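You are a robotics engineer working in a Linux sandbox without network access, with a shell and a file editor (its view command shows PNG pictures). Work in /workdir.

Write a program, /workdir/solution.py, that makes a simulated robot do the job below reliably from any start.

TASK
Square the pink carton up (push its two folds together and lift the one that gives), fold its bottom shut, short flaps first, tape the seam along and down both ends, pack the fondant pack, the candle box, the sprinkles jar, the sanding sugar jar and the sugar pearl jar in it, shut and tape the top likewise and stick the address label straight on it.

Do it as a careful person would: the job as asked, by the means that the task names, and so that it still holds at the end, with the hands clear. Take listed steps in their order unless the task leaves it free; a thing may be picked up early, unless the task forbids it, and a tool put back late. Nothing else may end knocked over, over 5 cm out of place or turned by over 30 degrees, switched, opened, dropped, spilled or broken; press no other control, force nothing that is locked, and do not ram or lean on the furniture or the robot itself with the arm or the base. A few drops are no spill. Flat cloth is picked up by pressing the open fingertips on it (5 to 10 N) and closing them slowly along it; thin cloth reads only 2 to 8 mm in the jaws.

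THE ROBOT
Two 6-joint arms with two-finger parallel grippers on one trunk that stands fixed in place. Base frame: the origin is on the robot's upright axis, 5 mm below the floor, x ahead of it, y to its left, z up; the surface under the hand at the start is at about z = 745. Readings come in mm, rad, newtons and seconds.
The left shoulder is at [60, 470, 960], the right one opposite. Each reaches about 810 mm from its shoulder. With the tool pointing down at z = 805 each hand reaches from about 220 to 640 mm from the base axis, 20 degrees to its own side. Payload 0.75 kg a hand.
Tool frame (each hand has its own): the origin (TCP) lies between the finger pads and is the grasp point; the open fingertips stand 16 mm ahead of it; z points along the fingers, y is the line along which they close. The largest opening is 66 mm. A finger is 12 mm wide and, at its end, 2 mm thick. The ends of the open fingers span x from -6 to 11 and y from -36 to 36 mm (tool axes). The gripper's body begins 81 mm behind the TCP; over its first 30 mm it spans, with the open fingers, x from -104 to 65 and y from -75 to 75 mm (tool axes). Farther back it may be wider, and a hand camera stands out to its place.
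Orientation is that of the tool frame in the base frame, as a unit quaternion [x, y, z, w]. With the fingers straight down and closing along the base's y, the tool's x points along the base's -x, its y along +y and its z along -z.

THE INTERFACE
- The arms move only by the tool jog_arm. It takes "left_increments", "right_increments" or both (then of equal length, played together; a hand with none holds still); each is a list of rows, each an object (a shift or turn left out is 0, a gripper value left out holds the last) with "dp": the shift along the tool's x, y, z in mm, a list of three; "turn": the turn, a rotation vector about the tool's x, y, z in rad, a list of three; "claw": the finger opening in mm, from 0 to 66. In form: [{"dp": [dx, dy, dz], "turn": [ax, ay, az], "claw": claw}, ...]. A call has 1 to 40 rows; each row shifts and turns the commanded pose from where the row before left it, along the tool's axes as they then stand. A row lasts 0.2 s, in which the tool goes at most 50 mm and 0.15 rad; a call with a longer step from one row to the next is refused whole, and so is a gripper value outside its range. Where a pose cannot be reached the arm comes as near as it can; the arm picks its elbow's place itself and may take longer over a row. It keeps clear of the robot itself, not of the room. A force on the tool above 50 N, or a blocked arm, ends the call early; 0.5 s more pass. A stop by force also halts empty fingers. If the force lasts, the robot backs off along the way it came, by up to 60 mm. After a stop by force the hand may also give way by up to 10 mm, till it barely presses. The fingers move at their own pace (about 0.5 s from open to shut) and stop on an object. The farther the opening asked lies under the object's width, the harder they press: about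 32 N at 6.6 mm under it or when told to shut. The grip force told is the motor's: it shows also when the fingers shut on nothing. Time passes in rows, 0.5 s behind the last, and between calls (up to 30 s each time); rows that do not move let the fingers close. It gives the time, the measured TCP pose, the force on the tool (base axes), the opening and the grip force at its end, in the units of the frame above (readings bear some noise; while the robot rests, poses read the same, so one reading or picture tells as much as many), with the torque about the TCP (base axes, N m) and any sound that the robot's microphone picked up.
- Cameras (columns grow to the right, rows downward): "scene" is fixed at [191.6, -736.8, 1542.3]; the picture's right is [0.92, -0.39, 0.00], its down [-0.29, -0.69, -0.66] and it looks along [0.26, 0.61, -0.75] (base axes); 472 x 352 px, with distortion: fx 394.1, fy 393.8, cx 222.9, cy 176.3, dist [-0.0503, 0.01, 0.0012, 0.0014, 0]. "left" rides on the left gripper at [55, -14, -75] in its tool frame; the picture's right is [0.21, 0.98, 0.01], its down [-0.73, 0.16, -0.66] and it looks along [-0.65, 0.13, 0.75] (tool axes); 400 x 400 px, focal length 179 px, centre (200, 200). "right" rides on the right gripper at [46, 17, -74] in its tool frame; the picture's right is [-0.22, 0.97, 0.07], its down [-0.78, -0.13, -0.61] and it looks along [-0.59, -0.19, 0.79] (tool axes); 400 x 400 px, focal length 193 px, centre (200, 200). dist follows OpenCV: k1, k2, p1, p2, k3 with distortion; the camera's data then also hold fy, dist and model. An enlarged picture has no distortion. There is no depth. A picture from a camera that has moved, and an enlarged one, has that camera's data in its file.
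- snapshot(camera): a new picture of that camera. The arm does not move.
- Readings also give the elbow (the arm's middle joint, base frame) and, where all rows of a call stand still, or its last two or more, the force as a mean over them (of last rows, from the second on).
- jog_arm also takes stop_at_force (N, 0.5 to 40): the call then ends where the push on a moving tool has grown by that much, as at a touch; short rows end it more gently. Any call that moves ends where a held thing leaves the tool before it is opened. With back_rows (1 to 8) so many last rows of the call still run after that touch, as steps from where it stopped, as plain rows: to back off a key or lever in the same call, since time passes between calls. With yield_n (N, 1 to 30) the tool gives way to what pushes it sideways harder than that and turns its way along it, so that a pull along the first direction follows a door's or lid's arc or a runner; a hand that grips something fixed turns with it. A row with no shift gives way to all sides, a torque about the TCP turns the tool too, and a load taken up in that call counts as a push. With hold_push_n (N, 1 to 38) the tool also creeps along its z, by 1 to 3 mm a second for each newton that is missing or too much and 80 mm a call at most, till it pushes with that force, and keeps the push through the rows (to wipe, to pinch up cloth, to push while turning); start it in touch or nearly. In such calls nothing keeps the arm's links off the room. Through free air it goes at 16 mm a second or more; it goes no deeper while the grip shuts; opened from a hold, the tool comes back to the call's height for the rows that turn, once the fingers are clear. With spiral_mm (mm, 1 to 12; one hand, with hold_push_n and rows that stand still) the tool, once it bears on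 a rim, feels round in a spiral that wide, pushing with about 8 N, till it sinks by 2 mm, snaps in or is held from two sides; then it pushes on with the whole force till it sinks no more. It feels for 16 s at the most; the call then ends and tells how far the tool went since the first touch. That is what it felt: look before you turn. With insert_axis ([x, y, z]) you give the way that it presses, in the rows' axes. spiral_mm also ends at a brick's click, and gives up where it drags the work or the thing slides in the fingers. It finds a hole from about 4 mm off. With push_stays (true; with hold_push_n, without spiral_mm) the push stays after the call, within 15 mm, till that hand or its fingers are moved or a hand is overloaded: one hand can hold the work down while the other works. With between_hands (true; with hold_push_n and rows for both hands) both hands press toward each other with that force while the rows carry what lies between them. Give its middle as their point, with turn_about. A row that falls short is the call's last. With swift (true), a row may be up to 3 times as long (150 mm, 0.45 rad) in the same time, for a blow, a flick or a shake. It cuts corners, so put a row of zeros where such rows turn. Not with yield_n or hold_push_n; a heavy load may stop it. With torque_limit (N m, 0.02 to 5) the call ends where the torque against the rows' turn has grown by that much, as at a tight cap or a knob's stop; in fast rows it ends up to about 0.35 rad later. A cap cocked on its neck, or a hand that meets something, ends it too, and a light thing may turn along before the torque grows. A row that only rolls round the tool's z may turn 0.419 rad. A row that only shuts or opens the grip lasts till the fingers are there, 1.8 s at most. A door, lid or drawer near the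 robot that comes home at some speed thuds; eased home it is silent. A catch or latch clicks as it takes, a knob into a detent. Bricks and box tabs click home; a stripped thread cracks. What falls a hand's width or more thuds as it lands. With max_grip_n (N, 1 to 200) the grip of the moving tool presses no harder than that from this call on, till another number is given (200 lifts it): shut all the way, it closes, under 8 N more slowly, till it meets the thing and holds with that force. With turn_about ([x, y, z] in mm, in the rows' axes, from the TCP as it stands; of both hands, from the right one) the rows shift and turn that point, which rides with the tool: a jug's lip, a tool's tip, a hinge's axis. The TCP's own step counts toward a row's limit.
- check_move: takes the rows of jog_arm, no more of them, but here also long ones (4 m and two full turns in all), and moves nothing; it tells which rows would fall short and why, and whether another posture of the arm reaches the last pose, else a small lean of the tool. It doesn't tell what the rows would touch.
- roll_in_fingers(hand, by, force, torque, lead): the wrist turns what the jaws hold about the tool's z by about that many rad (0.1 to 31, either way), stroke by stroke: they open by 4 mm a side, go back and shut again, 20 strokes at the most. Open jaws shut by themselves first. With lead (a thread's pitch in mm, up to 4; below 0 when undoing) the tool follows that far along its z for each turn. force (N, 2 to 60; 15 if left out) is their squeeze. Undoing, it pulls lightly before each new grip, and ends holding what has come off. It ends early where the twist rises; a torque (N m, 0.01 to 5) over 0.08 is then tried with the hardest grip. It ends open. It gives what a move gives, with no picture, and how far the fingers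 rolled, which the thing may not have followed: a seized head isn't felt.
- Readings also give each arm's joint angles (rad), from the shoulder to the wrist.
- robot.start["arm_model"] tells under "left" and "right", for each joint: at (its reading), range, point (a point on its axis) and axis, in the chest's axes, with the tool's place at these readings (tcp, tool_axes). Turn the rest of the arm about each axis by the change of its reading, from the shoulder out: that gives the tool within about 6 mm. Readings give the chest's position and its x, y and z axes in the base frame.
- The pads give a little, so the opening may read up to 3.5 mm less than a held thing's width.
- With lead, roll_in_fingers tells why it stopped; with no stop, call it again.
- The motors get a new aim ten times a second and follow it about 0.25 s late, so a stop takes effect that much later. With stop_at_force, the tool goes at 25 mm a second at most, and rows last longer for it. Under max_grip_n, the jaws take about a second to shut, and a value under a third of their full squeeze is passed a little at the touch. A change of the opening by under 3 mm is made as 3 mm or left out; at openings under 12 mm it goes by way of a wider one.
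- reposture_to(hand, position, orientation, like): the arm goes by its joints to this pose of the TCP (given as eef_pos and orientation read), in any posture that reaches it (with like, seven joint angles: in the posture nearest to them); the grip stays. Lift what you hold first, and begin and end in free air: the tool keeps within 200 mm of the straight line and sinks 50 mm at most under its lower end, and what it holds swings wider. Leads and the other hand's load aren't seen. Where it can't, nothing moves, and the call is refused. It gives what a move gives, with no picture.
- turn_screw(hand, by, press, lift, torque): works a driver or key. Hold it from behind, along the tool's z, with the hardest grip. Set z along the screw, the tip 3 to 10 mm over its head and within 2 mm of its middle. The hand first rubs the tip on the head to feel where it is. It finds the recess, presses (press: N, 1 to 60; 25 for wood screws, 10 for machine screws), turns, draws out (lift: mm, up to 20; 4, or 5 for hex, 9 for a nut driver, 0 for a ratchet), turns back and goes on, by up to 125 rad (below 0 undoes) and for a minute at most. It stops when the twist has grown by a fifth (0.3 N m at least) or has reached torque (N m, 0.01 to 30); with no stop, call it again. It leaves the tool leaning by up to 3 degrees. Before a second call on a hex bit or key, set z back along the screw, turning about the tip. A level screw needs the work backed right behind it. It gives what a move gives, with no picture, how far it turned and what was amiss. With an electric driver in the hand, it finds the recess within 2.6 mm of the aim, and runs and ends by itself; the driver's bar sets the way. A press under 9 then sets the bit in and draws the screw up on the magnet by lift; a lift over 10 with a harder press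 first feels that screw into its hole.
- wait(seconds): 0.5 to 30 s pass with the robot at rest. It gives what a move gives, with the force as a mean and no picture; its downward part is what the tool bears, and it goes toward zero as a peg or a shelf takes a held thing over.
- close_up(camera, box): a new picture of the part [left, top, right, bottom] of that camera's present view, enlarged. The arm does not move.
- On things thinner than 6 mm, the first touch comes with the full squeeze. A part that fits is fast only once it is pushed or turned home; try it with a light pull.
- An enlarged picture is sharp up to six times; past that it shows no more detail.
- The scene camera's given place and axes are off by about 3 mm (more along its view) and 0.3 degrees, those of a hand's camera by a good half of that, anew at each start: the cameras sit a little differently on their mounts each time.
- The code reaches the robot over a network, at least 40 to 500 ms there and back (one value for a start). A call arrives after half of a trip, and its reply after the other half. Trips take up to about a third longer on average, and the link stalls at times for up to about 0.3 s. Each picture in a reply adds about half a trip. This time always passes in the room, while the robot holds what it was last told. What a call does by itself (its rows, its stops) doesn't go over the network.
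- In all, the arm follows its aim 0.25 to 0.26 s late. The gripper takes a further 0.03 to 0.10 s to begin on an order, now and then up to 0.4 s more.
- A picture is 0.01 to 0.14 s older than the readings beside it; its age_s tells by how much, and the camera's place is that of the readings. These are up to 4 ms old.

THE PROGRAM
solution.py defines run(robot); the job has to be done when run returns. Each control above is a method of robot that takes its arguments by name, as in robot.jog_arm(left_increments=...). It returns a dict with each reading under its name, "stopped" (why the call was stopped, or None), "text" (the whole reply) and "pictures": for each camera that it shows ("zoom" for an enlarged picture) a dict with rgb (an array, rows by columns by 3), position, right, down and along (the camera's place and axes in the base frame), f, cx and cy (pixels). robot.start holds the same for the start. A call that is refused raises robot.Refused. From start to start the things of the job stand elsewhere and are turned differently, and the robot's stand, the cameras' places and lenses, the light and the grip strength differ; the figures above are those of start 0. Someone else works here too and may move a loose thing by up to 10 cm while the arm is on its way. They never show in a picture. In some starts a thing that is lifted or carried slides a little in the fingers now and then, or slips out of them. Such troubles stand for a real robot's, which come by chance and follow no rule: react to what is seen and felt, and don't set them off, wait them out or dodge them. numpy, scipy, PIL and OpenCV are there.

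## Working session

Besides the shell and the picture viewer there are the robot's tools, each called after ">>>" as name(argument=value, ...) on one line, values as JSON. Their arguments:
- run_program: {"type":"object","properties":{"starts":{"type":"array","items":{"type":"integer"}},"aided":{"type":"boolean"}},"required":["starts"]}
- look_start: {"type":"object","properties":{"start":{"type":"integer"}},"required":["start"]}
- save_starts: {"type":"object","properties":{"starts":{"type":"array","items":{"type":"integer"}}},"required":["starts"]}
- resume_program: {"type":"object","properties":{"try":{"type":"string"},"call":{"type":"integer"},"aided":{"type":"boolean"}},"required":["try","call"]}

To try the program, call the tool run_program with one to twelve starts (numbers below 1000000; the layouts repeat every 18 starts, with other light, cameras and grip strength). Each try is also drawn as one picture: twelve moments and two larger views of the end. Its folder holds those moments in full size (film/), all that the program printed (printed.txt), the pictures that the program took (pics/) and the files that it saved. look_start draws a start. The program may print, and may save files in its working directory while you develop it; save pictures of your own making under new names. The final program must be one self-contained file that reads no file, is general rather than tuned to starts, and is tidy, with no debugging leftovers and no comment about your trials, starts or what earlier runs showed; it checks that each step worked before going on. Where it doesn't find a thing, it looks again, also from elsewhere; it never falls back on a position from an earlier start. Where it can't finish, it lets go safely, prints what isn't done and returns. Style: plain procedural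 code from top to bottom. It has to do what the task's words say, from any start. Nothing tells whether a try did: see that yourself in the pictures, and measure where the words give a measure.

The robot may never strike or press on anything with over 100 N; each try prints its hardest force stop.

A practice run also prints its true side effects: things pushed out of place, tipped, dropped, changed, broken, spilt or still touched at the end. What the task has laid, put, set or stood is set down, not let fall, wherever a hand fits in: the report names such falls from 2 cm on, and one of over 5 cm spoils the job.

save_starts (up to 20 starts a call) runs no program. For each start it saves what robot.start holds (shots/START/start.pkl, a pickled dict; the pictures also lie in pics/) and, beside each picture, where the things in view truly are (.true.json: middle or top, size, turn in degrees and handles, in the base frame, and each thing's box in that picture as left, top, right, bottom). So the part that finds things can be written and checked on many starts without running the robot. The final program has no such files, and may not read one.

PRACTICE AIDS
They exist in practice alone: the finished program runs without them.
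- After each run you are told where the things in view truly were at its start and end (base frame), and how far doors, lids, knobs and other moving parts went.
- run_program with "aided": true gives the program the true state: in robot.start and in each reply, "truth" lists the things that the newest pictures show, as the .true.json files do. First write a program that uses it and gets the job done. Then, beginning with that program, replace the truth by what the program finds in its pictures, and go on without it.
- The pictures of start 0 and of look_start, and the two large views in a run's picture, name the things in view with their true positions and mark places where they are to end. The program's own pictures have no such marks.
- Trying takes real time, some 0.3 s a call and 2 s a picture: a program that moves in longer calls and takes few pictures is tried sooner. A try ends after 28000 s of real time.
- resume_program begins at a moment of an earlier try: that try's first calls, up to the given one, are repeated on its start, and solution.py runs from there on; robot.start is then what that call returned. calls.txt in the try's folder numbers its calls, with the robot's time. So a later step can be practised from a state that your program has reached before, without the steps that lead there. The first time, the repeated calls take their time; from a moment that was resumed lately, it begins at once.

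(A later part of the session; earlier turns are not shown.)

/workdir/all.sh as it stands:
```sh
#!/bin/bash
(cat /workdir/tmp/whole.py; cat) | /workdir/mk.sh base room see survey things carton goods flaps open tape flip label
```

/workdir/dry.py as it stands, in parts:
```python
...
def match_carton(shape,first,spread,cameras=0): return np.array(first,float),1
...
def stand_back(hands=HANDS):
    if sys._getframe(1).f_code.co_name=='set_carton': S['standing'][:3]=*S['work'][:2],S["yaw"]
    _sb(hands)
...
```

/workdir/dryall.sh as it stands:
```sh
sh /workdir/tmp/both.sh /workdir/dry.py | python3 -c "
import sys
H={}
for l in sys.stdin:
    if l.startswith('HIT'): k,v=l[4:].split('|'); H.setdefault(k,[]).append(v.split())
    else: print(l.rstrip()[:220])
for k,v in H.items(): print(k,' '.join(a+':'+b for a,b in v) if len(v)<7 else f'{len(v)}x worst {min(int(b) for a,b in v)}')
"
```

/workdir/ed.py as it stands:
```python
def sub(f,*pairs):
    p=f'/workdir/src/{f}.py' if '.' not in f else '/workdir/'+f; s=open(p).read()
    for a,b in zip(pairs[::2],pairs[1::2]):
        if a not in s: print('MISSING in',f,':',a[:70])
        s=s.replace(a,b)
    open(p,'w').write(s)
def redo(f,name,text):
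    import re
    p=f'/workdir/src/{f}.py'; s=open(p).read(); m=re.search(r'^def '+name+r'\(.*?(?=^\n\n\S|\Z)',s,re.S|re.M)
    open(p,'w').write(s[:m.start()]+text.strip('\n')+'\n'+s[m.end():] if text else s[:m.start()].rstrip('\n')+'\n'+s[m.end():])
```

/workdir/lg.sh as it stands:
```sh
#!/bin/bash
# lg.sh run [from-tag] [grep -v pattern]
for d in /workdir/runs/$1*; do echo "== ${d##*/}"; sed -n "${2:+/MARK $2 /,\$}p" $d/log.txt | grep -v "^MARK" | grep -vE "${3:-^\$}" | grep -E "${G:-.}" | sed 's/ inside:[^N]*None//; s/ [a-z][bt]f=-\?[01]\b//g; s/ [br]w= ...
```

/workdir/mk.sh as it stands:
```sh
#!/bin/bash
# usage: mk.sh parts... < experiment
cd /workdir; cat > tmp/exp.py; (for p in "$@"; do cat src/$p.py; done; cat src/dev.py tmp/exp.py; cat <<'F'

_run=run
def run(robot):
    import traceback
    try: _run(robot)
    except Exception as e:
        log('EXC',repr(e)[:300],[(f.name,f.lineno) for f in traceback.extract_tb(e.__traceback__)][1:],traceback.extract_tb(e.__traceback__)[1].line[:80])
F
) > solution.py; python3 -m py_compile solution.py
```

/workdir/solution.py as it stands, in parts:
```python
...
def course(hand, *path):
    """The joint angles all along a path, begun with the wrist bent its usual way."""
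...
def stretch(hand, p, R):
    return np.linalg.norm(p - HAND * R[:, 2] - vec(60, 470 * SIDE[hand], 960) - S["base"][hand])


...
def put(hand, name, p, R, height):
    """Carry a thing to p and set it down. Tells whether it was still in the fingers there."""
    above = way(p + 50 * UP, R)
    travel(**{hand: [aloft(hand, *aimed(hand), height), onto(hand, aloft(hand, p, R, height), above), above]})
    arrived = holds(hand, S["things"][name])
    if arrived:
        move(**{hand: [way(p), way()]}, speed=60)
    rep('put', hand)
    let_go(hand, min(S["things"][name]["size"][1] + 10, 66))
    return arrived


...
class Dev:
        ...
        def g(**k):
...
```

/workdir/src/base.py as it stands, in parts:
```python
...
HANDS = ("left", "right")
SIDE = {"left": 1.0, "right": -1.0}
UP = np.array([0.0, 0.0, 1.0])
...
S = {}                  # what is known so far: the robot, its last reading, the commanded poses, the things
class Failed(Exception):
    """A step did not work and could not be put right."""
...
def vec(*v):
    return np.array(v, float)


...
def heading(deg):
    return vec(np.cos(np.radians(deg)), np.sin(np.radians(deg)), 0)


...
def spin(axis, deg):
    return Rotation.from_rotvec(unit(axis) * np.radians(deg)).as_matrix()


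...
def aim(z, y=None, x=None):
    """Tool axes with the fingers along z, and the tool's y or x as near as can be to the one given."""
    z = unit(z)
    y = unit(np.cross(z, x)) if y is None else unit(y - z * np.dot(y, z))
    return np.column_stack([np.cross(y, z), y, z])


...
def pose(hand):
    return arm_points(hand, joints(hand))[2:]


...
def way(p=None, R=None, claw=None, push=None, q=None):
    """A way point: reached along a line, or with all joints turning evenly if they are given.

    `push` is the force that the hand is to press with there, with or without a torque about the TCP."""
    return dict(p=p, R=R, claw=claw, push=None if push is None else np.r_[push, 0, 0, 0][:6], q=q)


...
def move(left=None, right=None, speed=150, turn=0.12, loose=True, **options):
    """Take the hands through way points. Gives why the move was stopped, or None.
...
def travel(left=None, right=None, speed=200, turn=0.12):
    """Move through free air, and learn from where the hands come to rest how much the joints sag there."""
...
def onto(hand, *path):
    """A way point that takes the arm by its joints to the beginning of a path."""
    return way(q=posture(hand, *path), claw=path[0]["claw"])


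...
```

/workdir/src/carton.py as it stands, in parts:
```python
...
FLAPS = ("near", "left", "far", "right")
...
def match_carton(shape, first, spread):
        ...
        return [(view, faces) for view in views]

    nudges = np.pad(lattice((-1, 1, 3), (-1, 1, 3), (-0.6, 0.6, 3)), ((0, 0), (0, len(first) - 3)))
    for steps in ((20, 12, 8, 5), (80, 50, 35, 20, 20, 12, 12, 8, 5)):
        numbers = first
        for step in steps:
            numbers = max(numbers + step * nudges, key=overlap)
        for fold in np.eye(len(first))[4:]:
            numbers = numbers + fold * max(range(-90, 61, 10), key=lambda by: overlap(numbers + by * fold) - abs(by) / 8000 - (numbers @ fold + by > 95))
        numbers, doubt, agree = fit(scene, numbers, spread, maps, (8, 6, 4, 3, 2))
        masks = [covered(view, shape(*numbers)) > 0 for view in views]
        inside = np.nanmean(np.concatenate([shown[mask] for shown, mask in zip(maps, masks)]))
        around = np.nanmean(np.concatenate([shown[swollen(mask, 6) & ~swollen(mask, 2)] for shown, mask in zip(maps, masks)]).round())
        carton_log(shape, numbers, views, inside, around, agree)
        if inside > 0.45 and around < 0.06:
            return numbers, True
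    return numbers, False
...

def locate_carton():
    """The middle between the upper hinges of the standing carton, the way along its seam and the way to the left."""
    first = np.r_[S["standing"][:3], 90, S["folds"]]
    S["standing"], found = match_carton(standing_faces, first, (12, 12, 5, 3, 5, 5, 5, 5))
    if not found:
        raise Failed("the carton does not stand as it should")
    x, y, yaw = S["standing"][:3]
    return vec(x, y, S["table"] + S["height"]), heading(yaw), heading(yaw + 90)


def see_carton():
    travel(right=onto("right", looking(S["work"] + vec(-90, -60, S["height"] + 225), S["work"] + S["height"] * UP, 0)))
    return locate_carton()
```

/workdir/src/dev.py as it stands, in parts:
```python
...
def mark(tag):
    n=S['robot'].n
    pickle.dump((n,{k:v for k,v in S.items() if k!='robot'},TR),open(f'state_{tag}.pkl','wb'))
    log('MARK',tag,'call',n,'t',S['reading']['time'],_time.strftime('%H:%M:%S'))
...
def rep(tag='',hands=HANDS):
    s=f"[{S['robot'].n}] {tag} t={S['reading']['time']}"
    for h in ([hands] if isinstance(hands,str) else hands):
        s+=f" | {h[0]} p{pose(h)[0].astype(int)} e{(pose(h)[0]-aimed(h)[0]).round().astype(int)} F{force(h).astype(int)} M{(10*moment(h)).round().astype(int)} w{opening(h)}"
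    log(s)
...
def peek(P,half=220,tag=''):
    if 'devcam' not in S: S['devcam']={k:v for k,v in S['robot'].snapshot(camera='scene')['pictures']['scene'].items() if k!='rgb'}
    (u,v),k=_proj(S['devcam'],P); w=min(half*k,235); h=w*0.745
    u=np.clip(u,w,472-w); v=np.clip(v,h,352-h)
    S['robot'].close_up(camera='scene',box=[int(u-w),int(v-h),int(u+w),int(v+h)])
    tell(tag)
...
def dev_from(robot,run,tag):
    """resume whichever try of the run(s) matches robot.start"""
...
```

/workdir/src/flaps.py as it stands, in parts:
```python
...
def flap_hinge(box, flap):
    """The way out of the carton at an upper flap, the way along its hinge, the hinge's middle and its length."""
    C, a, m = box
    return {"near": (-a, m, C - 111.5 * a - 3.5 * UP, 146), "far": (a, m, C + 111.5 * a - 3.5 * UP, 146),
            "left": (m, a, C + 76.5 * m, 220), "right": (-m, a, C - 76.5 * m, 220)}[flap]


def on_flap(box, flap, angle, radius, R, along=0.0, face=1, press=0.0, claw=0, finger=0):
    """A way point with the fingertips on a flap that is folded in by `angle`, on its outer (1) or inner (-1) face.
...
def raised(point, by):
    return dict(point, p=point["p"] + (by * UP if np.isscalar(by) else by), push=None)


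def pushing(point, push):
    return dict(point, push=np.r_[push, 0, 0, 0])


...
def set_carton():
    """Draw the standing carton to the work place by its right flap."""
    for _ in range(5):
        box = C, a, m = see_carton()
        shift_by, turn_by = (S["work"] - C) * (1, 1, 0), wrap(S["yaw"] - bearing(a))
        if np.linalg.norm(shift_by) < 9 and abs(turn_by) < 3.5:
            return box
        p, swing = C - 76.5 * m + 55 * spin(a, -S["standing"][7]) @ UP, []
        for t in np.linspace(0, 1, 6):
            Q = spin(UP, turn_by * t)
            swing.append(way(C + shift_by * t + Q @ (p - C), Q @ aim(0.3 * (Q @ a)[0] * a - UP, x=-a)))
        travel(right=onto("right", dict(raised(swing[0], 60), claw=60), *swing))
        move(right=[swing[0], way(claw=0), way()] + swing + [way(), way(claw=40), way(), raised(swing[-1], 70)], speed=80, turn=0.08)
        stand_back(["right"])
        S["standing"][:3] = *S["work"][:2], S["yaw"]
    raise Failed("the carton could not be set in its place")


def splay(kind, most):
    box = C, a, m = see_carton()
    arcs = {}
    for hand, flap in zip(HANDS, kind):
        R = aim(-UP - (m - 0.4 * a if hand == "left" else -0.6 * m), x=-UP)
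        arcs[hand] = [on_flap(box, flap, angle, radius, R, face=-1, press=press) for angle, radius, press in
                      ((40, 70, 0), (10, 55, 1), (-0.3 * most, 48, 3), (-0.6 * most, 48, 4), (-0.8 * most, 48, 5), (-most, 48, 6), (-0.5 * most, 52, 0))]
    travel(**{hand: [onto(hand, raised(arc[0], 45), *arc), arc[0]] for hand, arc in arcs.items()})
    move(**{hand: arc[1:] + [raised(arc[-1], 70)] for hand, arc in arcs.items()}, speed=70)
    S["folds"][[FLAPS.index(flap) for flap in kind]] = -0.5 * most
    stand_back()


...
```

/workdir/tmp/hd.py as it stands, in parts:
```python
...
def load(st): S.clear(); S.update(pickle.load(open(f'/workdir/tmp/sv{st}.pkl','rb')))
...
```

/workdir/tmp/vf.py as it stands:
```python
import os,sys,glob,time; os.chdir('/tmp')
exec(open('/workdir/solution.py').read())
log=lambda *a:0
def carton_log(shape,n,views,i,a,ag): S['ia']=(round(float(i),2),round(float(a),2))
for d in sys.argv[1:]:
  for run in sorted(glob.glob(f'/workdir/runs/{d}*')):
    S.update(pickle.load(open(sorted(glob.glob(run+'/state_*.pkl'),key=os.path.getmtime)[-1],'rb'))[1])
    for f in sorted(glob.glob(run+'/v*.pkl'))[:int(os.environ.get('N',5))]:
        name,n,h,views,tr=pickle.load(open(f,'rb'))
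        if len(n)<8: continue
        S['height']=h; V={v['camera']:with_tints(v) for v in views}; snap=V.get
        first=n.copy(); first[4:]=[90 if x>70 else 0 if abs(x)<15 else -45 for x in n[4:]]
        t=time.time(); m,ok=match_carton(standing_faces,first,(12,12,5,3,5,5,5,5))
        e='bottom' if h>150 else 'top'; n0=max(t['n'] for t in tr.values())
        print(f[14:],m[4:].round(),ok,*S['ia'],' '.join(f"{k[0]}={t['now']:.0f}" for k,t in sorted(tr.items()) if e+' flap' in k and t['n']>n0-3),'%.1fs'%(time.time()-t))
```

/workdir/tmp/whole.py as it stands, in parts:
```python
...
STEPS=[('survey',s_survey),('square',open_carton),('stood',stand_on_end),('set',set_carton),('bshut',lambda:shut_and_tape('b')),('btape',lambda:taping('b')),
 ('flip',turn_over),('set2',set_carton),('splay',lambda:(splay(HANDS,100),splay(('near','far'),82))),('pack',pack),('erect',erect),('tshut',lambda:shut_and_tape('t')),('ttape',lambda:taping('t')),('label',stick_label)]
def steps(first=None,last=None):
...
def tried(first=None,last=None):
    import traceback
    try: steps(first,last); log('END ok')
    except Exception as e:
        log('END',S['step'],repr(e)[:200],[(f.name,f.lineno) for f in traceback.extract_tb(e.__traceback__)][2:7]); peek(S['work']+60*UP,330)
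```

```bash
cd /workdir && N=40 python3 -W ignore tmp/vf.py 094 | sed -n '6,40p' | awk 'NR%4==1'; N=40 python3 -W ignore tmp/vf.py 092 | awk 'NR%2==1' | cut -c1-70; python3 - <<'E'
from ed import *
redo('flaps','splay','''def splay(flaps, bend):
    """Bend two opposite flaps outward, one with each hand. A hand whose angle is None holds the carton by its flap's root."""
    box = C, a, m = carton_box()
    arcs = {}
    for hand, flap, most in zip(HANDS, flaps, bend):
        R, now = aim(-UP - (0.7 * m - 0.3 * a if hand == "left" else -0.6 * m), x=-UP), S["standing"][4 + FLAPS.index(flap)]
        if most is None:
            steps = [(40, 70, 0), (30, 25, 0)] + [(now, 14, press) for press in (1.5, 2.5, 2.5, 1.5, 0)] + [(0, 40, 0)]
        else:
            steps = [(40, 70, 0), (20, 55, 0)] + [(-share * most, 48, 1 + 5 * share) for share in (0.3, 0.6, 0.8, 1)] + [(-0.5 * most, 52, 0), (0, 60, 0)]
        arcs[hand] = [on_flap(box, flap, angle, radius, R, face=-1, press=press) for angle, radius, press in steps]
    travel(**{hand: [onto(hand, raised(arc[0], 45), *arc), arc[0]] for hand, arc in arcs.items()})
    move(**{hand: arc[1:6] for hand, arc in arcs.items()}, speed=70)
    rep(); peek(C, 240)
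    move(**{hand: arc[6:] + [raised(arc[-1], 70)] for hand, arc in arcs.items()}, speed=70)
    stand_back()


def open_top():
    """Bend all four upper flaps outward till they stay clear of the gripper."""
    for _ in range(6):
        near, left, far, right = S["folds"] = S["standing"][4:].copy()
        if max(left, right) > -35:
            splay(HANDS, (100, 100))
            S["folds"][[1, 3]] = -50
        elif max(near, far) > -28:
            splay(("near", "far"), (None, 88) if far > -28 else (88, None))
            S["folds"][2 * (far > -28)] = -40
        else:
            return
        see_carton()
    raise Failed("the upper flaps do not stay open")
''')
redo('carton','locate_carton','''def carton_box():
    """The middle between the upper hinges of the standing carton, the way along its seam and the way to the left."""
    x, y, yaw = S["standing"][:3]
    return vec(x, y, S["table"] + S["height"]), heading(yaw), heading(yaw + 90)


def locate_carton():
    S["standing"], found = match_carton(standing_faces, np.r_[S["standing"][:3], 90, S["folds"]], (12, 12, 5, 3, 5, 5, 5, 5))
    if not found:
        raise Failed("the carton does not stand as it should")
    return carton_box()
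''')
sub('tmp/whole.py',"lambda:(splay(HANDS,100),splay(('near','far'),82))","open_top")
E
./all.sh <<'E'
def run(robot):
    dev_from(robot,'106_start','bshut'); tried('btape')
E
python3 -W ignore dry.py 6 10; cat src/label.py
```

```text
094_start6/v0210.pkl [-38. -55. -11. -47.] True 0.87 0.03 b=-54 f=-46 l=-10 r=-37 0.1s
094_start6/v0278.pkl [-38. -56. -11. -46.] True 0.81 0.02 b=-54 f=-46 l=-10 r=-37 0.1s
094_start6/v0347.pkl [-37. -55.  -8. -46.] True 0.75 0.02 b=-54 f=-46 l=-8 r=-37 0.1s
092_start0/v0149.pkl [ 3.  1.  1. -1.] True 0.88 0.0 b=-0 f=0 l=0 r=-0
092_start0/v0160.pkl [ 3.  2. -1. -1.] True 0.84 0.01 b=-0 f=1 l=0 r=-
092_start10/v0133.pkl [-0. -1.  0. -3.] True 0.84 0.04 b=-1 f=1 l=0 r=
092_start10/v0147.pkl [ 2. -2.  0. -1.] True 0.82 0.03 b=-1 f=0 l=0 r=
092_start10/v0185.pkl [41.  9. 90. 53.] False 0.9 0.09 b=8 f=52 l=89 r
092_start12/v0121.pkl [ 7. -0.  0. -2.] True 0.86 0.0 b=1 f=-0 l=0 r=-
092_start12/v0158.pkl [90. 89. 90. 90.] False 0.7 0.19 b=-39 f=40 l=85
092_start6/v0098.pkl [-1. -1. -1. -2.] True 0.86 0.01 b=-1 f=-0 l=0 r=
092_start6/v0134.pkl [90.  1. 85. 53.] False 0.83 0.07 b=2 f=51 l=85 r
6 EXC Failed('the left arm does not reach [ 421. -127.  952.]') [('open_top', 1168), ('splay', 1156), ('onto', 357), ('posture', 352)]
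10 EXC Failed('the fondant pack could not be packed') [('pack', 1083)]
10 WORK [ 350. -165.  744.] -9.75
HIT splay:splay hands | 10 -9


# ---------------------------------------------------------------- the label

def take_label():
    """Pinch the label's free end and draw it off the feeder. Gives how far it is turned in the fingers."""
    def ways_at(skew, pitch):
        x, y, yaw = S["seen"]["label"][:3]
        e, R = heading(yaw), aim(slant(heading(yaw - skew), pitch), x=heading(yaw - skew + 90))
        p = vec(x, y, S["table"] + 74.5) - 42 * e - TIP * R[:, 2]
        return [way(p - back * e + up * UP, R, claw) for back, up, claw in
                ((40, 70, 60), (40, 0, 30), (0, 0, 30), (0, 0, 0), (0, 0, 0), (30, 5, 0), (100, 35, 0), (100, 140, 0))]

    def merit(angles):
        ways = ways_at(*angles)
        room = min(gaps(hand_points(w["p"], w["R"], 30), carton_blocks(S["box"], {}) + [PLATFORM]).min() for w in ways)
        return 1000 * reaches("left", *ways) + 5 * min(room, 12) - abs(angles[0]) - 2 * angles[1]

    for _ in range(5):
        before, (skew, pitch) = S["seen"]["label"], max(lattice((0, 40, 5), (20, 30, 3)), key=merit)
        log('label', skew, pitch)
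        travel(left=onto("left", *ways_at(skew, pitch)))
        look_for("label", "left")
        if np.abs(S["seen"]["label"] - before).max() < 12:
            ways = ways_at(skew, pitch)
            travel(left=ways[1])
            move(left=ways[2:], speed=45, max_grip_n=200)
            rep('label', 'left'); peek(aimed('left')[0], 200)
            return skew
    raise Failed("the label could not be taken")


def stick_label():
    C, a, m = S["box"] = see_carton()
    skew = take_label()
    R = spin(UP, -skew) @ aim(slant(a, 25), x=m)
    for aside in (0, 10, 20, 30):
        middle = C + aside * m + 3 * UP
        lay = [way(middle + s * a + h * UP - TIP * R[:, 2], R) for s, h in ((-22, 85), (-22, 63), (-26, 48), (-37, 23), (-42, 6))]
        if reaches("left", *lay):
            break
    log('label', skew, aside)

    def dab(s, R, claw, press):
        point = way(middle + s * a - TIP * R[:, 2], R, claw, -press * UP)
        return [raised(point, 16), raised(point, 0), point, point, raised(point, 0), raised(point, 16)]

    travel(left=[onto("left", *lay), lay[1]])
    move(left=lay[2:], speed=40); peek(C, 150)
    tack = dab(35, aim(0.3 * m - UP, x=m), 0, 8)
    travel(right=[onto("right", raised(tack[0], 50), *tack), tack[0]])
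    move(right=tack[1:4], speed=40)
    move(left=[way(claw=10), way(), raised(lay[-1], 7 * UP - 34 * a)], speed=40); peek(C, 150)
    move(right=tack[4:] + [raised(tack[-1], 20)], left=[way(), way(), raised(lay[-1], 90 * UP - 34 * a + 150 * m)])
    dabs = [point for s in (45, 22, 0, -22, -45) for point in dab(s, aim(-UP, x=-a), 44, 10)]
    travel(right=onto("right", raised(dabs[0], 10), *dabs))
    move(right=dabs + [raised(dabs[-1], 80)], speed=50)
    stand_back(); peek(C, 150)
```

```bash
cd /workdir && python3 - <<'E'
from ed import *
sub('flaps','0.7 * m - 0.3 * a if','m - 0.4 * a if')
sub('carton','range(-90, 61, 10)','range(-130, 91, 10)',"(numbers @ fold + by > 95)","(abs(numbers @ fold + by) > 95)")
sub('goods','''    rep('put', hand)
''','''    rep('put', hand)
    if arrived and pose(hand)[0][2] > p[2] + 12:
        raise Failed(f"the {name} does not go down into its place")
''')
E
./all.sh <<'E'
def run(robot):
    dev_from(robot,'106_start','bshut'); tried('btape')
E
python3 -W ignore dry.py 6
```

```text
HIT ttape:roll r platform | 6 -5
HIT ttape:roll_tape r platform | 6 -2
```

>>> resume_program(try="106_start6", call=137, aided=true)

```text
start 6: the program ran to its end; ended at 385 s after 74 calls; force stops 0; side effects: none; picture: runs/110_start6/film.png
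truly, at the start (base frame, mm): pink carton middle [432.0, -75.0, 740.0], turned -91.0 degrees; fondant pack middle [306.0, 216.0, 754.0], turned 5.0 degrees; pink carton inside top [387.0, -74.0, 817.0], turned -91.0 degrees; candle box middle [445.0, 245.0, 751.0], turned 86.0 degrees; sprinkles jar middle [333.0, 128.0, 772.0], turned -109.0 degrees; sanding sugar jar middle [458.0, 92.0, 772.0], turned 113.0 degrees; sugar pearl jar middle [368.0, 320.0, 772.0], turned 46.0 degrees; address label middle [582.0, 206.0, 813.0], turned -80.0 degrees; pink carton left bottom flap middle [348.0, -38.0, 747.0], turned to 0.0 degrees (shut 90.0, open 0.0); pink carton front bottom flap middle [343.0, -73.0, 740.0], turned to 0.0 degrees (shut 90.0, open 0.0); pink carton back bottom flap middle [339.0, -223.0, 749.0], turned to 0.0 degrees (shut 90.0, open 0.0); pink carton left wall middle [433.0, -40.0, 747.0], turned to 2.0 degrees (shut 90.0, open 0.0); pink carton back wall middle [428.0, -225.0, 749.0], turned to 178.0 degrees (shut 90.0, open 0.0); pink carton left top flap middle [518.0, -42.0, 747.0], turned to 0.0 degrees (shut 90.0, open 0.0); pink carton front top flap middle [521.0, -78.0, 740.0], turned to 0.0 degrees (shut 90.0, open 0.0); label feeder middle [608.0, 210.0, 776.0], turned -80.0 degrees
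truly, at the end (base frame, mm): pink carton middle [378.0, -335.0, 791.0], turned 165.0 degrees; fondant pack middle [306.0, 216.0, 754.0], turned 5.0 degrees; pink carton inside top [398.0, -261.0, 746.0], turned 165.0 degrees; candle box middle [445.0, 245.0, 751.0], turned 86.0 degrees; sprinkles jar middle [333.0, 128.0, 772.0], turned -109.0 degrees; sanding sugar jar middle [458.0, 92.0, 772.0], turned 113.0 degrees; sugar pearl jar middle [368.0, 320.0, 772.0], turned 46.0 degrees; address label middle [582.0, 206.0, 813.0], turned -80.0 degrees; pink carton right top flap middle [289.0, -232.0, 876.0], turned to 0.0 degrees (shut 90.0, open 0.0); pink carton back top flap middle [421.0, -164.0, 872.0], turned to -36.1 degrees (shut 90.0, open 0.0); pink carton front top flap middle [376.0, -346.0, 878.0], turned to -17.1 degrees (shut 90.0, open 0.0); pink carton left top flap middle [505.0, -288.0, 876.0], turned to -0.0 degrees (shut 90.0, open 0.0); pink carton right wall middle [289.0, -232.0, 791.0], turned to 89.1 degrees (shut 90.0, open 0.0); pink carton back wall middle [415.0, -186.0, 791.0], turned to 90.9 degrees (shut 90.0, open 0.0); pink carton right bottom flap middle [326.0, -241.0, 744.0], turned to 89.9 degrees (shut 90.0, open 0.0); pink carton left wall middle [505.0, -288.0, 791.0], turned to 89.1 degrees (shut 90.0, open 0.0)
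truly, parts that move: pink carton left bottom flap turns from 90 (shut) to 0 (open) degrees: 0 at the start, 0 to 90.1 on the way, 89.9 at the end; pink carton front bottom flap turns from 90 (shut) to 0 (open) degrees: 0 at the start, 0 to 90.4 on the way, 90.2 at the end; pink carton back bottom flap turns from 90 (shut) to 0 (open) degrees: 0 at the start, 0 to 90.3 on the way, 90.2 at the end; pink carton left wall turns from 90 (shut) to 0 (open) degrees: 2 at the start, 2 to 89.2 on the way, 89.1 at the end; pink carton back wall turns from 90 (shut) to 0 (open) degrees: 178 at the start, 90.8 to 178 on the way, 90.9 at the end; pink carton left top flap turns from 90 (shut) to 0 (open) degrees: 0 at the start, 0 to 0 on the way, -0 at the end; pink carton front top flap turns from 90 (shut) to 0 (open) degrees: 0 at the start, -21.3 to 0.5 on the way, -17.1 at the end; pink carton back top flap turns from 90 (shut) to 0 (open) degrees: -0.5 at the start, -36.1 to 0.7 on the way, -36.1 at the end
```

```bash
cd /workdir && W=150 ./lg.sh 110 "" "seen|swing|restate|TRUE bbf=(84|90) fbf=90|grip|shift|None"
```

```text
== 110_start6
[141] carton [423 -162 -11 89 86 87 89 88] err [-0 0.8 0.1] 89 in 0.89 out 0.01 [25 78 64]
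[148] gun | r p[555 -467 767] e[4 0 5] F[-15 -1 8] w21.7
Mz -0.09 moved [0 -1] roller [145.5 1.7 -31.6] in hand [3 1 3] [2.2 -20.4 0.9] lean -7.7 skew 2.5 cant 0.4
 [153] heard: rip
Mz -0.83 moved [0 -1] roller [127.6 4.8 -37.7] in hand [1 6 6] [0.1 -19.9 -1 ] lean -7.7 skew -0.4 cant 0.1
 [155] heard: rip
Mz -0.67 moved [0 -1] roller [127.6 9.7 -10.7] in hand [-1 14 8] [0.5 -18.9 -3.1] lean -6.7 skew 1.1 cant -0.7
Mz -0.02 moved [0 -1] roller [137.1 11.5 31.8] in hand [-2 9 9] [-0.7 -18.9 -2 ] lean -4.1 skew -1.0 cant -0.7
 [159] heard: rip, rip
Mz 0.25 moved [0 -1] roller [45.2 9.3 16.7] in hand [0 4 8] [-0.1 -19.2 -0.4] lean 0.3 skew -1.3 cant -1.1
Mz 0.15 moved [-1 -0] roller [42.6 12.4 16.8] in hand [-0 3 10] [-2.5 -19.2 -0.4] lean 0.1 skew -2.9 cant -0.8
 [164] heard: rip, rip, rip
Mz 0.42 moved [-1 -0] roller [-134.3 1.3 -16.7] in hand [-1 5 7] [-1 -19.9 -0.3] lean 56.7 skew -0.6 cant -0.2
Mz 0.80 moved [-0 0] roller [-127.8 1.7 -39.5] in hand [1 -8 6] [-2.1 -20.6 2.9] lean 53.0 skew -2.1 cant -1.1
Mz 0.78 moved [-0 0] roller [-127.5 4.6 -41.3] in hand [2 -12 9] [-1.6 -19.7 4.4] lean 52.1 skew -1.0 cant -1.1
Mz 0.69 moved [-0 0] roller [-126.5 4.8 -41.3] in hand [1 -14 10] [-1.3 -19.3 5 ] lean 52.1 skew -1.0 cant -1.1
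 [173] heard: rip
Mz 0.85 moved [-0 0] roller [-126.8 4.9 -42.4] in hand [1 -16 10] [-1.2 -19.4 5.8] lean 51.3 skew -1.2 cant -1.1
 [175] heard: rip
Mz 1.01 moved [-1 0] roller [-127 6 -49.5] in hand [2 -21 12] [-0.9 -18.6 7.1] lean 50.2 skew -0.6 cant -1.0
 [177] heard: snap
Mz -0.02 moved [-0 0] roller [-207 6.1 72.1] in hand [5 -19 12] [0.8 -18.2 6.8] lean -6.5 skew 2.0 cant -2.4
[188] carton [425 -155 -12 89 84 89 81 88] err [-0.1 0.4 -0.2] 89 in 0.70 out 0.01 [66 86 94]
[190] | l p[445 -61 935] e[0 1 -4] F[-10 22 4] w0.0 | r p[402 -244 940] e[-2 2 1] F[-3 -12 -6] w65.9
[192] | l p[437 -70 930] e[3 3 -9] F[6 9 -5] w0.0 | r p[386 -251 941] e[-8 5 2] F[1 -8 -5] w65.9
[194] | l p[436 -73 819] e[6 4 4] F[-1 19 10] w0.0 | r p[392 -253 811] e[-1 3 3] F[-6 -13 6] w65.9
[201] carton [417 -164 -14 89 -0 3 2 1] err [1.4 -0.6 -0.5] 89 in 0.82 out 0.01 [89 70 102]
[201] TRUE fbf=90 rbf=90 carton:[404 -238 791] y166 t90
[203] | l p[438 -25 826] e[-7 6 -21] F[2 -2 2] w0.0 | r p[382 -294 846] e[-2 -2 -4] F[1 0 5] w0.0
[210] carton [406 -210 -15 87 -3 11 1 -61] err [15.1 49.2 -0 ] 89 in 0.76 out 0.28 [16 53 15]
[210] TRUE rbf=90 btf=-36 ftf=-17 lw=89 carton:[378 -335 791] y165 t90
[210] carton [390 -258 -15 91 2 -36 1 -16] err [-0.5 1.2 -0.3] 89 in 0.84 out 0.01 [78 80 95]
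[210] TRUE rbf=90 btf=-36 ftf=-17 lw=89 carton:[378 -335 791] y165 t90
END splay Failed('the left arm does not reach [397 -219 950]') [('open_top', 1170), ('splay', 1158), ('onto', 357), ('posture', 352), ('course', 345)]
[211] TRUE rbf=90 btf=-36 ftf=-17 lw=89 carton:[378 -335 791] y165 t90
pre=152 anchor=163 cut=179 btaped=184 btape=184 flip=197 set2=201 
```

```bash
cd /workdir && python3 - <<'E'
from ed import *
redo('flaps','splay','''def splay(flap):
    """Bend an upper flap outward with one hand, while the other one holds the carton by a short flap."""
    box = C, a, m = carton_box()
    hand, other = HANDS if flap in ("left", "near") else HANDS[::-1]
    held, most = "far" if flap == "near" else "near", 100 if flap in HANDS else 85
    R = aim(-UP - (m - 0.4 * a if hand == "left" else -0.6 * m), x=-UP)
    arc = [on_flap(box, flap, angle, radius, R, -50 * (flap in HANDS), -1, press) for angle, radius, press in
           ((25, 70, 0), (10, 55, 0), (-0.3 * most, 48, 2), (-0.6 * most, 48, 3), (-0.8 * most, 48, 4), (-most, 48, 5), (-0.5 * most, 52, 0))]
    angle = S["standing"][4 + FLAPS.index(held)]
    R = spin(m, angle if held == "near" else -angle) @ aim(-0.8 * SIDE[other] * m - UP, x=-SIDE[other] * m)
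    grip = on_flap(box, held, angle, 48, R, 15 * SIDE[other], 0, 0, 40)
    off = raised(grip, -70 * R[:, 2])
    travel(**{hand: [onto(hand, raised(arc[0], 45), *arc), arc[0]], other: [onto(other, raised(off, 30), grip), off]})
    move(**{other: [grip, way(claw=0), way()]}, speed=80)
    move(**{hand: arc[1:-1], other: [pushing(way(), point["push"][:3] * (-1, -1, 0)) for point in arc[1:-1]]}, speed=70)
    rep(); peek(C, 240)
    move(**{hand: [arc[-1], raised(arc[-1], 70)], other: [way(), way(claw=30), off, raised(off, 30)]}, speed=100)
    S["folds"][FLAPS.index(flap)] = -0.5 * most
    stand_back()
''')
redo('flaps','open_top','''def open_top():
    """Bend all four upper flaps outward till they stay clear of the gripper."""
    for flap in ("left", "right", "near", "far"):
        for _ in range(3):
            splay(flap)
            see_carton()
            if S["standing"][4 + FLAPS.index(flap)] < -30:
                break
        else:
            raise Failed(f"the {flap} top flap does not stay open")
''')
E
./all.sh <<'E'
def run(robot):
    dev_from(robot,'110_start','set2'); tried('splay')
E
L=splay sh dryall.sh
```

```text
10 WORK [ 350. -165.  744.] -9.75
splay:splay l q5  15x worst -1
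splay:splay/back l q5  10x worst -1
flip:turn_over r handle  2:-12 9:-4
```

```bash
cd /workdir && cat > tmp/q.py <<'E'
import os,sys; os.chdir('/tmp')
exec(open('/workdir/solution.py').read())
S.update(pickle.load(open('/workdir/runs/110_start6/state_set2.pkl','rb'))[1])
E
cat tmp/q.py - > tmp/q1.py <<'E'
for x,y in ((415,-15),(350,-9)):
  box=C,a,m=vec(x,-165,843),heading(y),heading(y+90)
  for angle in (0,-30,-40,-50):
    for k in (0.8,0.5,0.3):
      R = spin(m, angle) @ aim(-k*m - UP, x=-m); g=on_flap(box,'near',angle,48,R,15,0,0,40)
      try: q=course('left',raised(g,-70*R[:,2]+30*UP),raised(g,-70*R[:,2]),g); print(x,angle,k,q[0],q[-1],round(stretch('left',g['p'],R)))
      except Failed as e: print(x,angle,k,'no',round(stretch('left',g['p'],R)))
E
python3 tmp/q1.py
```

```text
415 0 0.8 [0.9 0.6 1.1 0.6 1.1 2.1] [1.  0.8 1.  0.6 0.9 2. ] 555
415 0 0.5 [1.  0.8 0.6 0.3 1.4 2.3] [1.1 0.9 0.7 0.3 1.2 2.3] 586
415 0 0.3 no 613
415 -30 0.8 [1.2 0.3 1.7 0.3 0.3 2.1] [1.2 0.6 1.5 0.4 0.2 2. ] 478
415 -30 0.5 [ 1.3  0.4  1.5 -0.2  0.6  2.6] [ 1.2  0.6  1.4 -0.3  0.5  2.6] 504
415 -30 0.3 [ 1.3  0.5  1.3 -0.4  0.9  2.7] [ 1.3  0.7  1.2 -0.4  0.8  2.7] 531
415 -40 0.8 no 457
415 -40 0.5 no 482
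415 -40 0.3 no 509
415 -50 0.8 [ 1.3  0.3  1.9 -2.2  0.2 -1.9] [ 1.3  0.6  1.7 -2.4  0.3 -1.7] 440
415 -50 0.5 [ 1.4  0.4  1.8 -1.3  0.5 -2.7] [ 1.3  0.6  1.6 -1.5  0.4 -2.6] 465
415 -50 0.3 [ 1.5  0.4  1.6 -1.1  0.7 -2.9] [ 1.4  0.7  1.4 -1.2  0.6 -2.9] 492
350 0 0.8 [1.1 0.5 1.3 0.5 0.8 2.3] [1.2 0.7 1.3 0.5 0.7 2.2] 524
350 0 0.5 [1.2 0.6 1.  0.3 1.2 2.5] [1.2 0.8 1.  0.3 1.  2.5] 560
350 0 0.3 no 593
350 -30 0.8 no 470
350 -30 0.5 no 505
350 -30 0.3 [ 1.5  0.5  1.2 -0.5  1.   3. ] [ 1.4  0.7  1.2 -0.5  0.9  3. ] 537
350 -40 0.8 [ 1.5  0.3  1.8 -1.2  0.4 -2.7] [ 1.4  0.6  1.6 -1.4  0.3 -2.4] 457
350 -40 0.5 [ 1.5  0.4  1.6 -0.8  0.7 -3. ] [ 1.5  0.6  1.4 -0.9  0.6 -2.9] 491
350 -40 0.3 no 524
350 -50 0.8 [ 1.5  0.3  1.9 -1.6  0.5 -2.3] [ 1.5  0.6  1.7 -1.8  0.5 -2.1] 448
350 -50 0.5 [ 1.6  0.4  1.6 -1.2  0.8 -2.7] [ 1.5  0.7  1.5 -1.3  0.6 -2.6] 482
350 -50 0.3 [ 1.7  0.5  1.4 -1.   1.  -2.9] [ 1.6  0.7  1.3 -1.1  0.9 -2.8] 514
```

```bash
cd /workdir && python3 - <<'E'
from ed import *
sub('flaps','''    R = aim(-UP - (m - 0.4 * a if hand == "left" else -0.6 * m), x=-UP)
    arc = [on_flap(box, flap, angle, radius, R, ''','''    R = {"left": aim(0.4 * a - m - UP, x=-UP), "right": aim(0.6 * m - UP, x=-UP)}
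    arc = [on_flap(box, flap, angle, radius, R[hand], ''',
'''    angle = S["standing"][4 + FLAPS.index(held)]
    R = spin(m, angle if held == "near" else -angle) @ aim(-0.8 * SIDE[other] * m - UP, x=-SIDE[other] * m)
    grip = on_flap(box, held, angle, 48, R, 15 * SIDE[other], 0, 0, 40)
    off = raised(grip, -70 * R[:, 2])
''','''    angle = S["standing"][4 + FLAPS.index(held)]
    if angle > -15:
        grip = on_flap(box, held, angle, 48, aim(-0.8 * SIDE[other] * m - UP, x=-SIDE[other] * m), 15 * SIDE[other], 0, 0, 40)
        off = raised(grip, -70 * grip["R"][:, 2])
    else:
        grip, off = on_flap(box, held, angle, 14, R[other], face=-1), on_flap(box, held, 15, 70, R[other])
''',"way(claw=30), off,","way(claw=off[\"claw\"]), off,")
E
./all.sh <<'E'
def run(robot):
    dev_from(robot,'110_start','set2'); tried('splay')
E
L=splay python3 -W ignore dry.py 6 10
```

```text
10 WORK [ 350. -165.  744.] -9.75
HIT splay:splay l q5 | 10 -1
```

>>> resume_program(try="110_start6", call=201, aided=true)

```text
start 6: the program ran to its end; ended at 751 s after 231 calls; force stops 0; side effects: none; picture: runs/111_start6/film.png
truly, at the start (base frame, mm): pink carton middle [432.0, -75.0, 740.0], turned -91.0 degrees; fondant pack middle [306.0, 216.0, 754.0], turned 5.0 degrees; pink carton inside top [387.0, -74.0, 817.0], turned -91.0 degrees; candle box middle [445.0, 245.0, 751.0], turned 86.0 degrees; sprinkles jar middle [333.0, 128.0, 772.0], turned -109.0 degrees; sanding sugar jar middle [458.0, 92.0, 772.0], turned 113.0 degrees; sugar pearl jar middle [368.0, 320.0, 772.0], turned 46.0 degrees; address label middle [582.0, 206.0, 813.0], turned -80.0 degrees; pink carton left bottom flap middle [348.0, -38.0, 747.0], turned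 to 0.0 degrees (shut 90.0, open 0.0); pink carton front bottom flap middle [343.0, -73.0, 740.0], turned to 0.0 degrees (shut 90.0, open 0.0); pink carton back bottom flap middle [339.0, -223.0, 749.0], turned to 0.0 degrees (shut 90.0, open 0.0); pink carton left wall middle [433.0, -40.0, 747.0], turned to 2.0 degrees (shut 90.0, open 0.0); pink carton back wall middle [428.0, -225.0, 749.0], turned to 178.0 degrees (shut 90.0, open 0.0); pink carton left top flap middle [518.0, -42.0, 747.0], turned to 0.0 degrees (shut 90.0, open 0.0); pink carton front top flap middle [521.0, -78.0, 740.0], turned to 0.0 degrees (shut 90.0, open 0.0); label feeder middle [608.0, 210.0, 776.0], turned -80.0 degrees
truly, at the end (base frame, mm): pink carton middle [365.0, -295.0, 791.0], turned 159.0 degrees; fondant pack middle [386.0, -226.0, 757.0], turned -112.0 degrees; pink carton inside top [393.0, -223.0, 746.0], turned 159.0 degrees; candle box middle [385.0, -226.0, 785.0], turned 68.0 degrees; sprinkles jar middle [441.0, -274.0, 779.0], turned -86.0 degrees; sanding sugar jar middle [464.0, -212.0, 779.0], turned 137.0 degrees; sugar pearl jar middle [338.0, -197.0, 779.0], turned 56.0 degrees; address label middle [582.0, 206.0, 813.0], turned -80.0 degrees; pink carton right top flap middle [260.0, -172.0, 861.0], turned to -51.5 degrees (shut 90.0, open 0.0); pink carton front top flap middle [354.0, -323.0, 865.0], turned to -51.5 degrees (shut 90.0, open 0.0); pink carton back top flap middle [431.0, -122.0, 863.0], turned to -55.5 degrees (shut 90.0, open 0.0); pink carton right wall middle [288.0, -182.0, 791.0], turned to 89.1 degrees (shut 90.0, open 0.0); pink carton left top flap middle [522.0, -273.0, 864.0], turned to -45.9 degrees (shut 90.0, open 0.0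); pink carton back wall middle [419.0, -151.0, 791.0], turned to 90.9 degrees (shut 90.0, open 0.0); pink carton left wall middle [497.0, -264.0, 791.0], turned to 89.1 degrees (shut 90.0, open 0.0); pink carton right bottom flap middle [324.0, -196.0, 744.0], turned to 89.8 degrees (shut 90.0, open 0.0)
truly, parts that move: pink carton left bottom flap turns from 90 (shut) to 0 (open) degrees: 0 at the start, 0 to 90.1 on the way, 89.8 at the end; pink carton front bottom flap turns from 90 (shut) to 0 (open) degrees: 0 at the start, 0 to 90.4 on the way, 90.1 at the end; pink carton back bottom flap turns from 90 (shut) to 0 (open) degrees: 0 at the start, 0 to 90.3 on the way, 90.2 at the end; pink carton left wall turns from 90 (shut) to 0 (open) degrees: 2 at the start, 2 to 89.2 on the way, 89.1 at the end; pink carton back wall turns from 90 (shut) to 0 (open) degrees: 178 at the start, 90.8 to 178 on the way, 90.9 at the end; pink carton left top flap turns from 90 (shut) to 0 (open) degrees: 0 at the start, -91.8 to 0 on the way, -45.9 at the end; pink carton front top flap turns from 90 (shut) to 0 (open) degrees: 0 at the start, -101.5 to 0.5 on the way, -51.5 at the end; pink carton back top flap turns from 90 (shut) to 0 (open) degrees: -0.5 at the start, -109.1 to 0.7 on the way, -55.5 at the end
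```

```bash
cd /workdir && W=150 ./lg.sh 111 "" "seen|swing|restate|grip|shift|None|\] carton|tips" | awk '{k=$0; sub(/^\[[0-9]*\]/,"",k)} k!=p||!/TRUE/{print} /TRUE/{p=k}'
```

```text
== 111_start6
[204] | l p[395 -19 844] e[-1 0 -3] F[3 -4 8] w0.0 | r p[300 -154 902] e[-2 6 3] F[-3 -1 2] w2.7
[205] TRUE bbf=90 fbf=90 lbf=90 rbf=90 btf=-109 carton:[406 -234 792] y167 t91
[212] TRUE fbf=90 rbf=90 btf=-56 carton:[404 -240 791] y166 t90
[215] | l p[294 -127 902] e[-20 -15 4] F[-2 -5 0] w3.4 | r p[340 -265 863] e[6 15 13] F[3 9 16] w0.0
[216] TRUE fbf=90 rbf=90 btf=-56 ftf=-51 carton:[365 -269 791] y157 t90
[222] TRUE rbf=90 btf=-56 ftf=-24 lw=89 carton:[370 -282 791] y163 t90
[225] | l p[283 -155 899] e[-4 -6 0] F[-8 18 0] w2.5 | r p[298 -315 852] e[0 2 2] F[3 3 8] w0.0
[226] TRUE bbf=90 fbf=90 rbf=90 btf=-56 ftf=-102 carton:[359 -293 791] y160 t90
[232] TRUE rbf=90 btf=-56 ftf=-52 lw=89 carton:[362 -292 791] y161 t90
[235] | l p[225 -152 847] e[-4 1 -10] F[2 -4 6] w0.0 | r p[479 -274 900] e[3 5 1] F[-5 0 0] w2.5
[236] TRUE lbf=90 rbf=90 btf=-56 ftf=-52 rtf=-101 lw=89 carton:[363 -289 791] y160 t90
[243] TRUE rbf=90 btf=-56 ftf=-52 rtf=-52 lw=89 carton:[365 -292 791] y160 t90
[246] | l p[277 -164 861] e[6 0 1] F[0 2 5] w0.0 | r p[531 -277 857] e[0 3 -2] F[-9 0 5] w0.0
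[247] TRUE lbf=90 rbf=90 btf=-56 ltf=-92 rtf=-58 lw=89 carton:[365 -293 791] y160 t90
[253] TRUE rbf=90 btf=-56 ftf=-52 ltf=-46 rtf=-52 lw=89 carton:[359 -294 791] y159 t90
[268] put | l p[277 43 767] e[-1 2 -4] F[0 5 2] w46.1
[287] put | r p[375 -229 778] e[-2 -1 0] F[1 0 1] w45.2
[303] put | l p[278 42 765] e[-1 0 -1] F[0 -1 2] w42.1
[321] put | r p[375 -225 804] e[-2 3 0] F[1 0 4] w42.1
[337] put | l p[262 29 800] e[2 -2 -1] F[0 -2 3] w42.6
[356] put | r p[428 -274 808] e[1 1 -1] F[1 0 3] w43.1
[361] TRUE rbf=90 btf=-56 ftf=-52 ltf=-46 rtf=-52 lw=89 carton:[363 -295 791] y159 t90
[372] put | l p[260 32 799] e[0 2 -1] F[1 -1 3] w42.7
[390] put | r p[455 -210 808] e[0 0 0] F[0 0 3] w43.3
[395] TRUE rbf=90 btf=-56 ftf=-52 ltf=-46 rtf=-52 lw=89 carton:[366 -295 791] y159 t90
[406] put | l p[260 31 801] e[0 0 -1] F[2 -1 3] w42.6
[424] put | r p[330 -197 807] e[3 1 -2] F[0 -1 3] w43.1
[431] TRUE rbf=90 btf=-56 ftf=-52 ltf=-46 rtf=-52 lw=89 carton:[365 -295 791] y159 t90
END erect Failed('the left arm does not reach [429 -113 897]') [('erect', 1189), ('onto', 357), ('posture', 352), ('course', 347), ('leg', 193)]
splay=253 fondant=288 candle=322 red=357 blue=391 white=425 pack=426 
```

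```bash
cd /workdir && python3 - <<'E'
from ed import *
sub('flaps','''[pushing(way(), point["push"][:3] * (-1, -1, 0)) for point in arc[1:-1]]''','''[pushing(way(), -press * out * length / 220) for press in (3.5, 3.5, 2.5, 1.5)]''',
'''    R = {"left": aim(0.4''','''    out, _, _, length = flap_hinge(box, flap)
    R = {"left": aim(0.4''',
'''        p, swing = C - 76.5 * m + 55 * spin(a, -S["standing"][7]) @ UP, []
''','''        fold, swing = min(S["standing"][7], 0), []
        p = C - 76.5 * m + 55 * spin(a, -fold) @ UP
''',"Q @ aim(0.3 * (Q @ a)[0] * a - UP, x=-a)))","Q @ spin(a, -fold) @ aim((0.3 * (Q @ a)[0] + fold / 80) * a - UP, x=-a)))",
'''        travel(right=onto("right", dict(raised(swing[0], 60), claw=60), *swing))
        move(right=[swing[0], way(claw=0), way()] + swing + [way(), way(claw=40), way(), raised(swing[-1], 70)], speed=80, turn=0.08)
''','''        before, after = [raised(point, -65 * point["R"][:, 2]) for point in (swing[0], swing[-1])]
        travel(right=onto("right", dict(before, claw=60), *swing))
        move(right=[swing[0], way(claw=0), way()] + swing + [way(), way(claw=40), way(), after], speed=80, turn=0.08)
''','''            splay(flap)
            see_carton()
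''','''            splay(flap)
            set_carton()
''')
E
./all.sh <<'E'
def run(robot):
    dev_from(robot,'111_start','pack'); set_carton(); mark('set3'); tried('erect')
E
cat tmp/q.py - > tmp/q1.py <<'E'
for x,yy,y in ((415,-165,-15),(385,-225,-21),(350,-165,-9),(330,-220,-18)):
  box=C,a,m=vec(x,yy,843),heading(y),heading(y+90)
  for fold in (-25,-55):
      R=spin(a, -fold) @ aim((0.3 * a[0] + fold / 80) * a - UP, x=-a); g=way(C - 76.5 * m + 55 * spin(a, -fold) @ UP,R)
      try: q=course('right',raised(g,-65*R[:,2]),g); print(x,fold,q[0],q[-1],round(stretch('right',g['p'],R)))
      except Failed as e: print(x,fold,'no')
E
python3 tmp/q1.py
```

```text
415 -25 [ 0.3 -0.   2.   0.5  1.   0.3] [0.4 0.1 2.1 0.5 0.8 0.3] 357
415 -55 [-0.1  0.3  2.   1.   1.4 -0.5] [ 0.1  0.4  2.1  1.1  1.2 -0.6] 357
385 -25 [ 0.2 -0.2  2.2  0.5  1.   0.3] [ 0.3 -0.1  2.3  0.6  0.7  0.2] 299
385 -55 [-0.3  0.2  2.2  0.9  1.4 -0.6] [-0.1  0.3  2.3  1.1  1.2 -0.7] 301
350 -25 [ 0.4 -0.2  2.2  0.5  1.   0.3] [ 0.4 -0.   2.2  0.6  0.7  0.2] 315
350 -55 [-0.1  0.2  2.1  0.9  1.4 -0.6] [ 0.1  0.3  2.2  1.1  1.2 -0.7] 321
330 -25 [ 0.2 -0.4  2.4  0.5  1.   0.3] [ 0.3 -0.2  2.5  0.6  0.7  0.2] 259
330 -55 [-0.3  0.1  2.4  0.9  1.4 -0.7] [-0.1  0.2  2.5  1.1  1.2 -0.8] 260
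```

>>> resume_program(try="111_start6", call=426, aided=true)

```text
start 6: the program ran to its end; ended at 959 s after 117 calls; force stops 2, the hardest at 50 N; side effects: order label is still touched; picture: runs/112_start6/film.png
truly, at the start (base frame, mm): pink carton middle [432.0, -75.0, 740.0], turned -91.0 degrees; fondant pack middle [306.0, 216.0, 754.0], turned 5.0 degrees; pink carton inside top [387.0, -74.0, 817.0], turned -91.0 degrees; candle box middle [445.0, 245.0, 751.0], turned 86.0 degrees; sprinkles jar middle [333.0, 128.0, 772.0], turned -109.0 degrees; sanding sugar jar middle [458.0, 92.0, 772.0], turned 113.0 degrees; sugar pearl jar middle [368.0, 320.0, 772.0], turned 46.0 degrees; address label middle [582.0, 206.0, 813.0], turned -80.0 degrees; pink carton left bottom flap middle [348.0, -38.0, 747.0], turned to 0.0 degrees (shut 90.0, open 0.0); pink carton front bottom flap middle [343.0, -73.0, 740.0], turned to 0.0 degrees (shut 90.0, open 0.0); pink carton back bottom flap middle [339.0, -223.0, 749.0], turned to 0.0 degrees (shut 90.0, open 0.0); pink carton left wall middle [433.0, -40.0, 747.0], turned to 2.0 degrees (shut 90.0, open 0.0); pink carton back wall middle [428.0, -225.0, 749.0], turned to 178.0 degrees (shut 90.0, open 0.0); pink carton left top flap middle [518.0, -42.0, 747.0], turned to 0.0 degrees (shut 90.0, open 0.0); pink carton front top flap middle [521.0, -78.0, 740.0], turned to 0.0 degrees (shut 90.0, open 0.0); label feeder middle [608.0, 210.0, 776.0], turned -80.0 degrees
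truly, at the end (base frame, mm): pink carton middle [431.0, -231.0, 791.0], turned -178.0 degrees; candle box middle [415.0, -158.0, 785.0], turned 91.0 degrees; sanding sugar jar middle [484.0, -114.0, 779.0], turned 163.0 degrees; address label middle [480.0, 190.0, 927.0], turned -79.0 degrees; pink carton front top flap middle [430.0, -208.0, 872.0], turned to 36.7 degrees (shut 90.0, open 0.0); pink carton right top flap middle [353.0, -157.0, 839.0], turned to 87.2 degrees (shut 90.0, open 0.0); pink carton back top flap middle [424.0, -104.0, 869.0], turned to 44.4 degrees (shut 90.0, open 0.0); label feeder middle [608.0, 210.0, 776.0], turned -80.0 degrees; pink carton right wall middle [315.0, -159.0, 791.0], turned to 89.1 degrees (shut 90.0, open 0.0); pink carton left top flap middle [501.0, -152.0, 840.0], turned to 86.6 degrees (shut 90.0, open 0.0); pink carton back wall middle [423.0, -78.0, 791.0], turned to 90.9 degrees (shut 90.0, open 0.0); pink carton left wall middle [539.0, -149.0, 791.0], turned to 89.1 degrees (shut 90.0, open 0.0); pink carton back bottom flap middle [424.0, -116.0, 740.0], turned to 90.0 degrees (shut 90.0, open 0.0); pink carton left bottom flap middle [501.0, -152.0, 744.0], turned to 89.7 degrees (shut 90.0, open 0.0); blue tape gun middle [590.0, -416.0, 767.0], turned 27.0 degrees; leaflet middle [783.0, -65.0, 871.0], turned -82.0 degrees
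truly, parts that move: pink carton left bottom flap turns from 90 (shut) to 0 (open) degrees: 0 at the start, 0 to 89.9 on the way, 89.7 at the end; pink carton front bottom flap turns from 90 (shut) to 0 (open) degrees: 0 at the start, 0 to 90.2 on the way, 90 at the end; pink carton back bottom flap turns from 90 (shut) to 0 (open) degrees: 0 at the start, 0 to 90.3 on the way, 90 at the end; pink carton left wall turns from 90 (shut) to 0 (open) degrees: 2 at the start, 2 to 89.1 on the way, 89.1 at the end; pink carton back wall turns from 90 (shut) to 0 (open) degrees: 178 at the start, 90.9 to 178 on the way, 90.9 at the end; pink carton left top flap turns from 90 (shut) to 0 (open) degrees: 0 at the start, -91.8 to 108.4 on the way, 86.6 at the end; pink carton front top flap turns from 90 (shut) to 0 (open) degrees: 0 at the start, -101.5 to 90.3 on the way, 36.7 at the end; pink carton right top flap turns from 90 (shut) to 0 (open) degrees: 0 at the start, -101 to 104.8 on the way, 87.2 at the end
```

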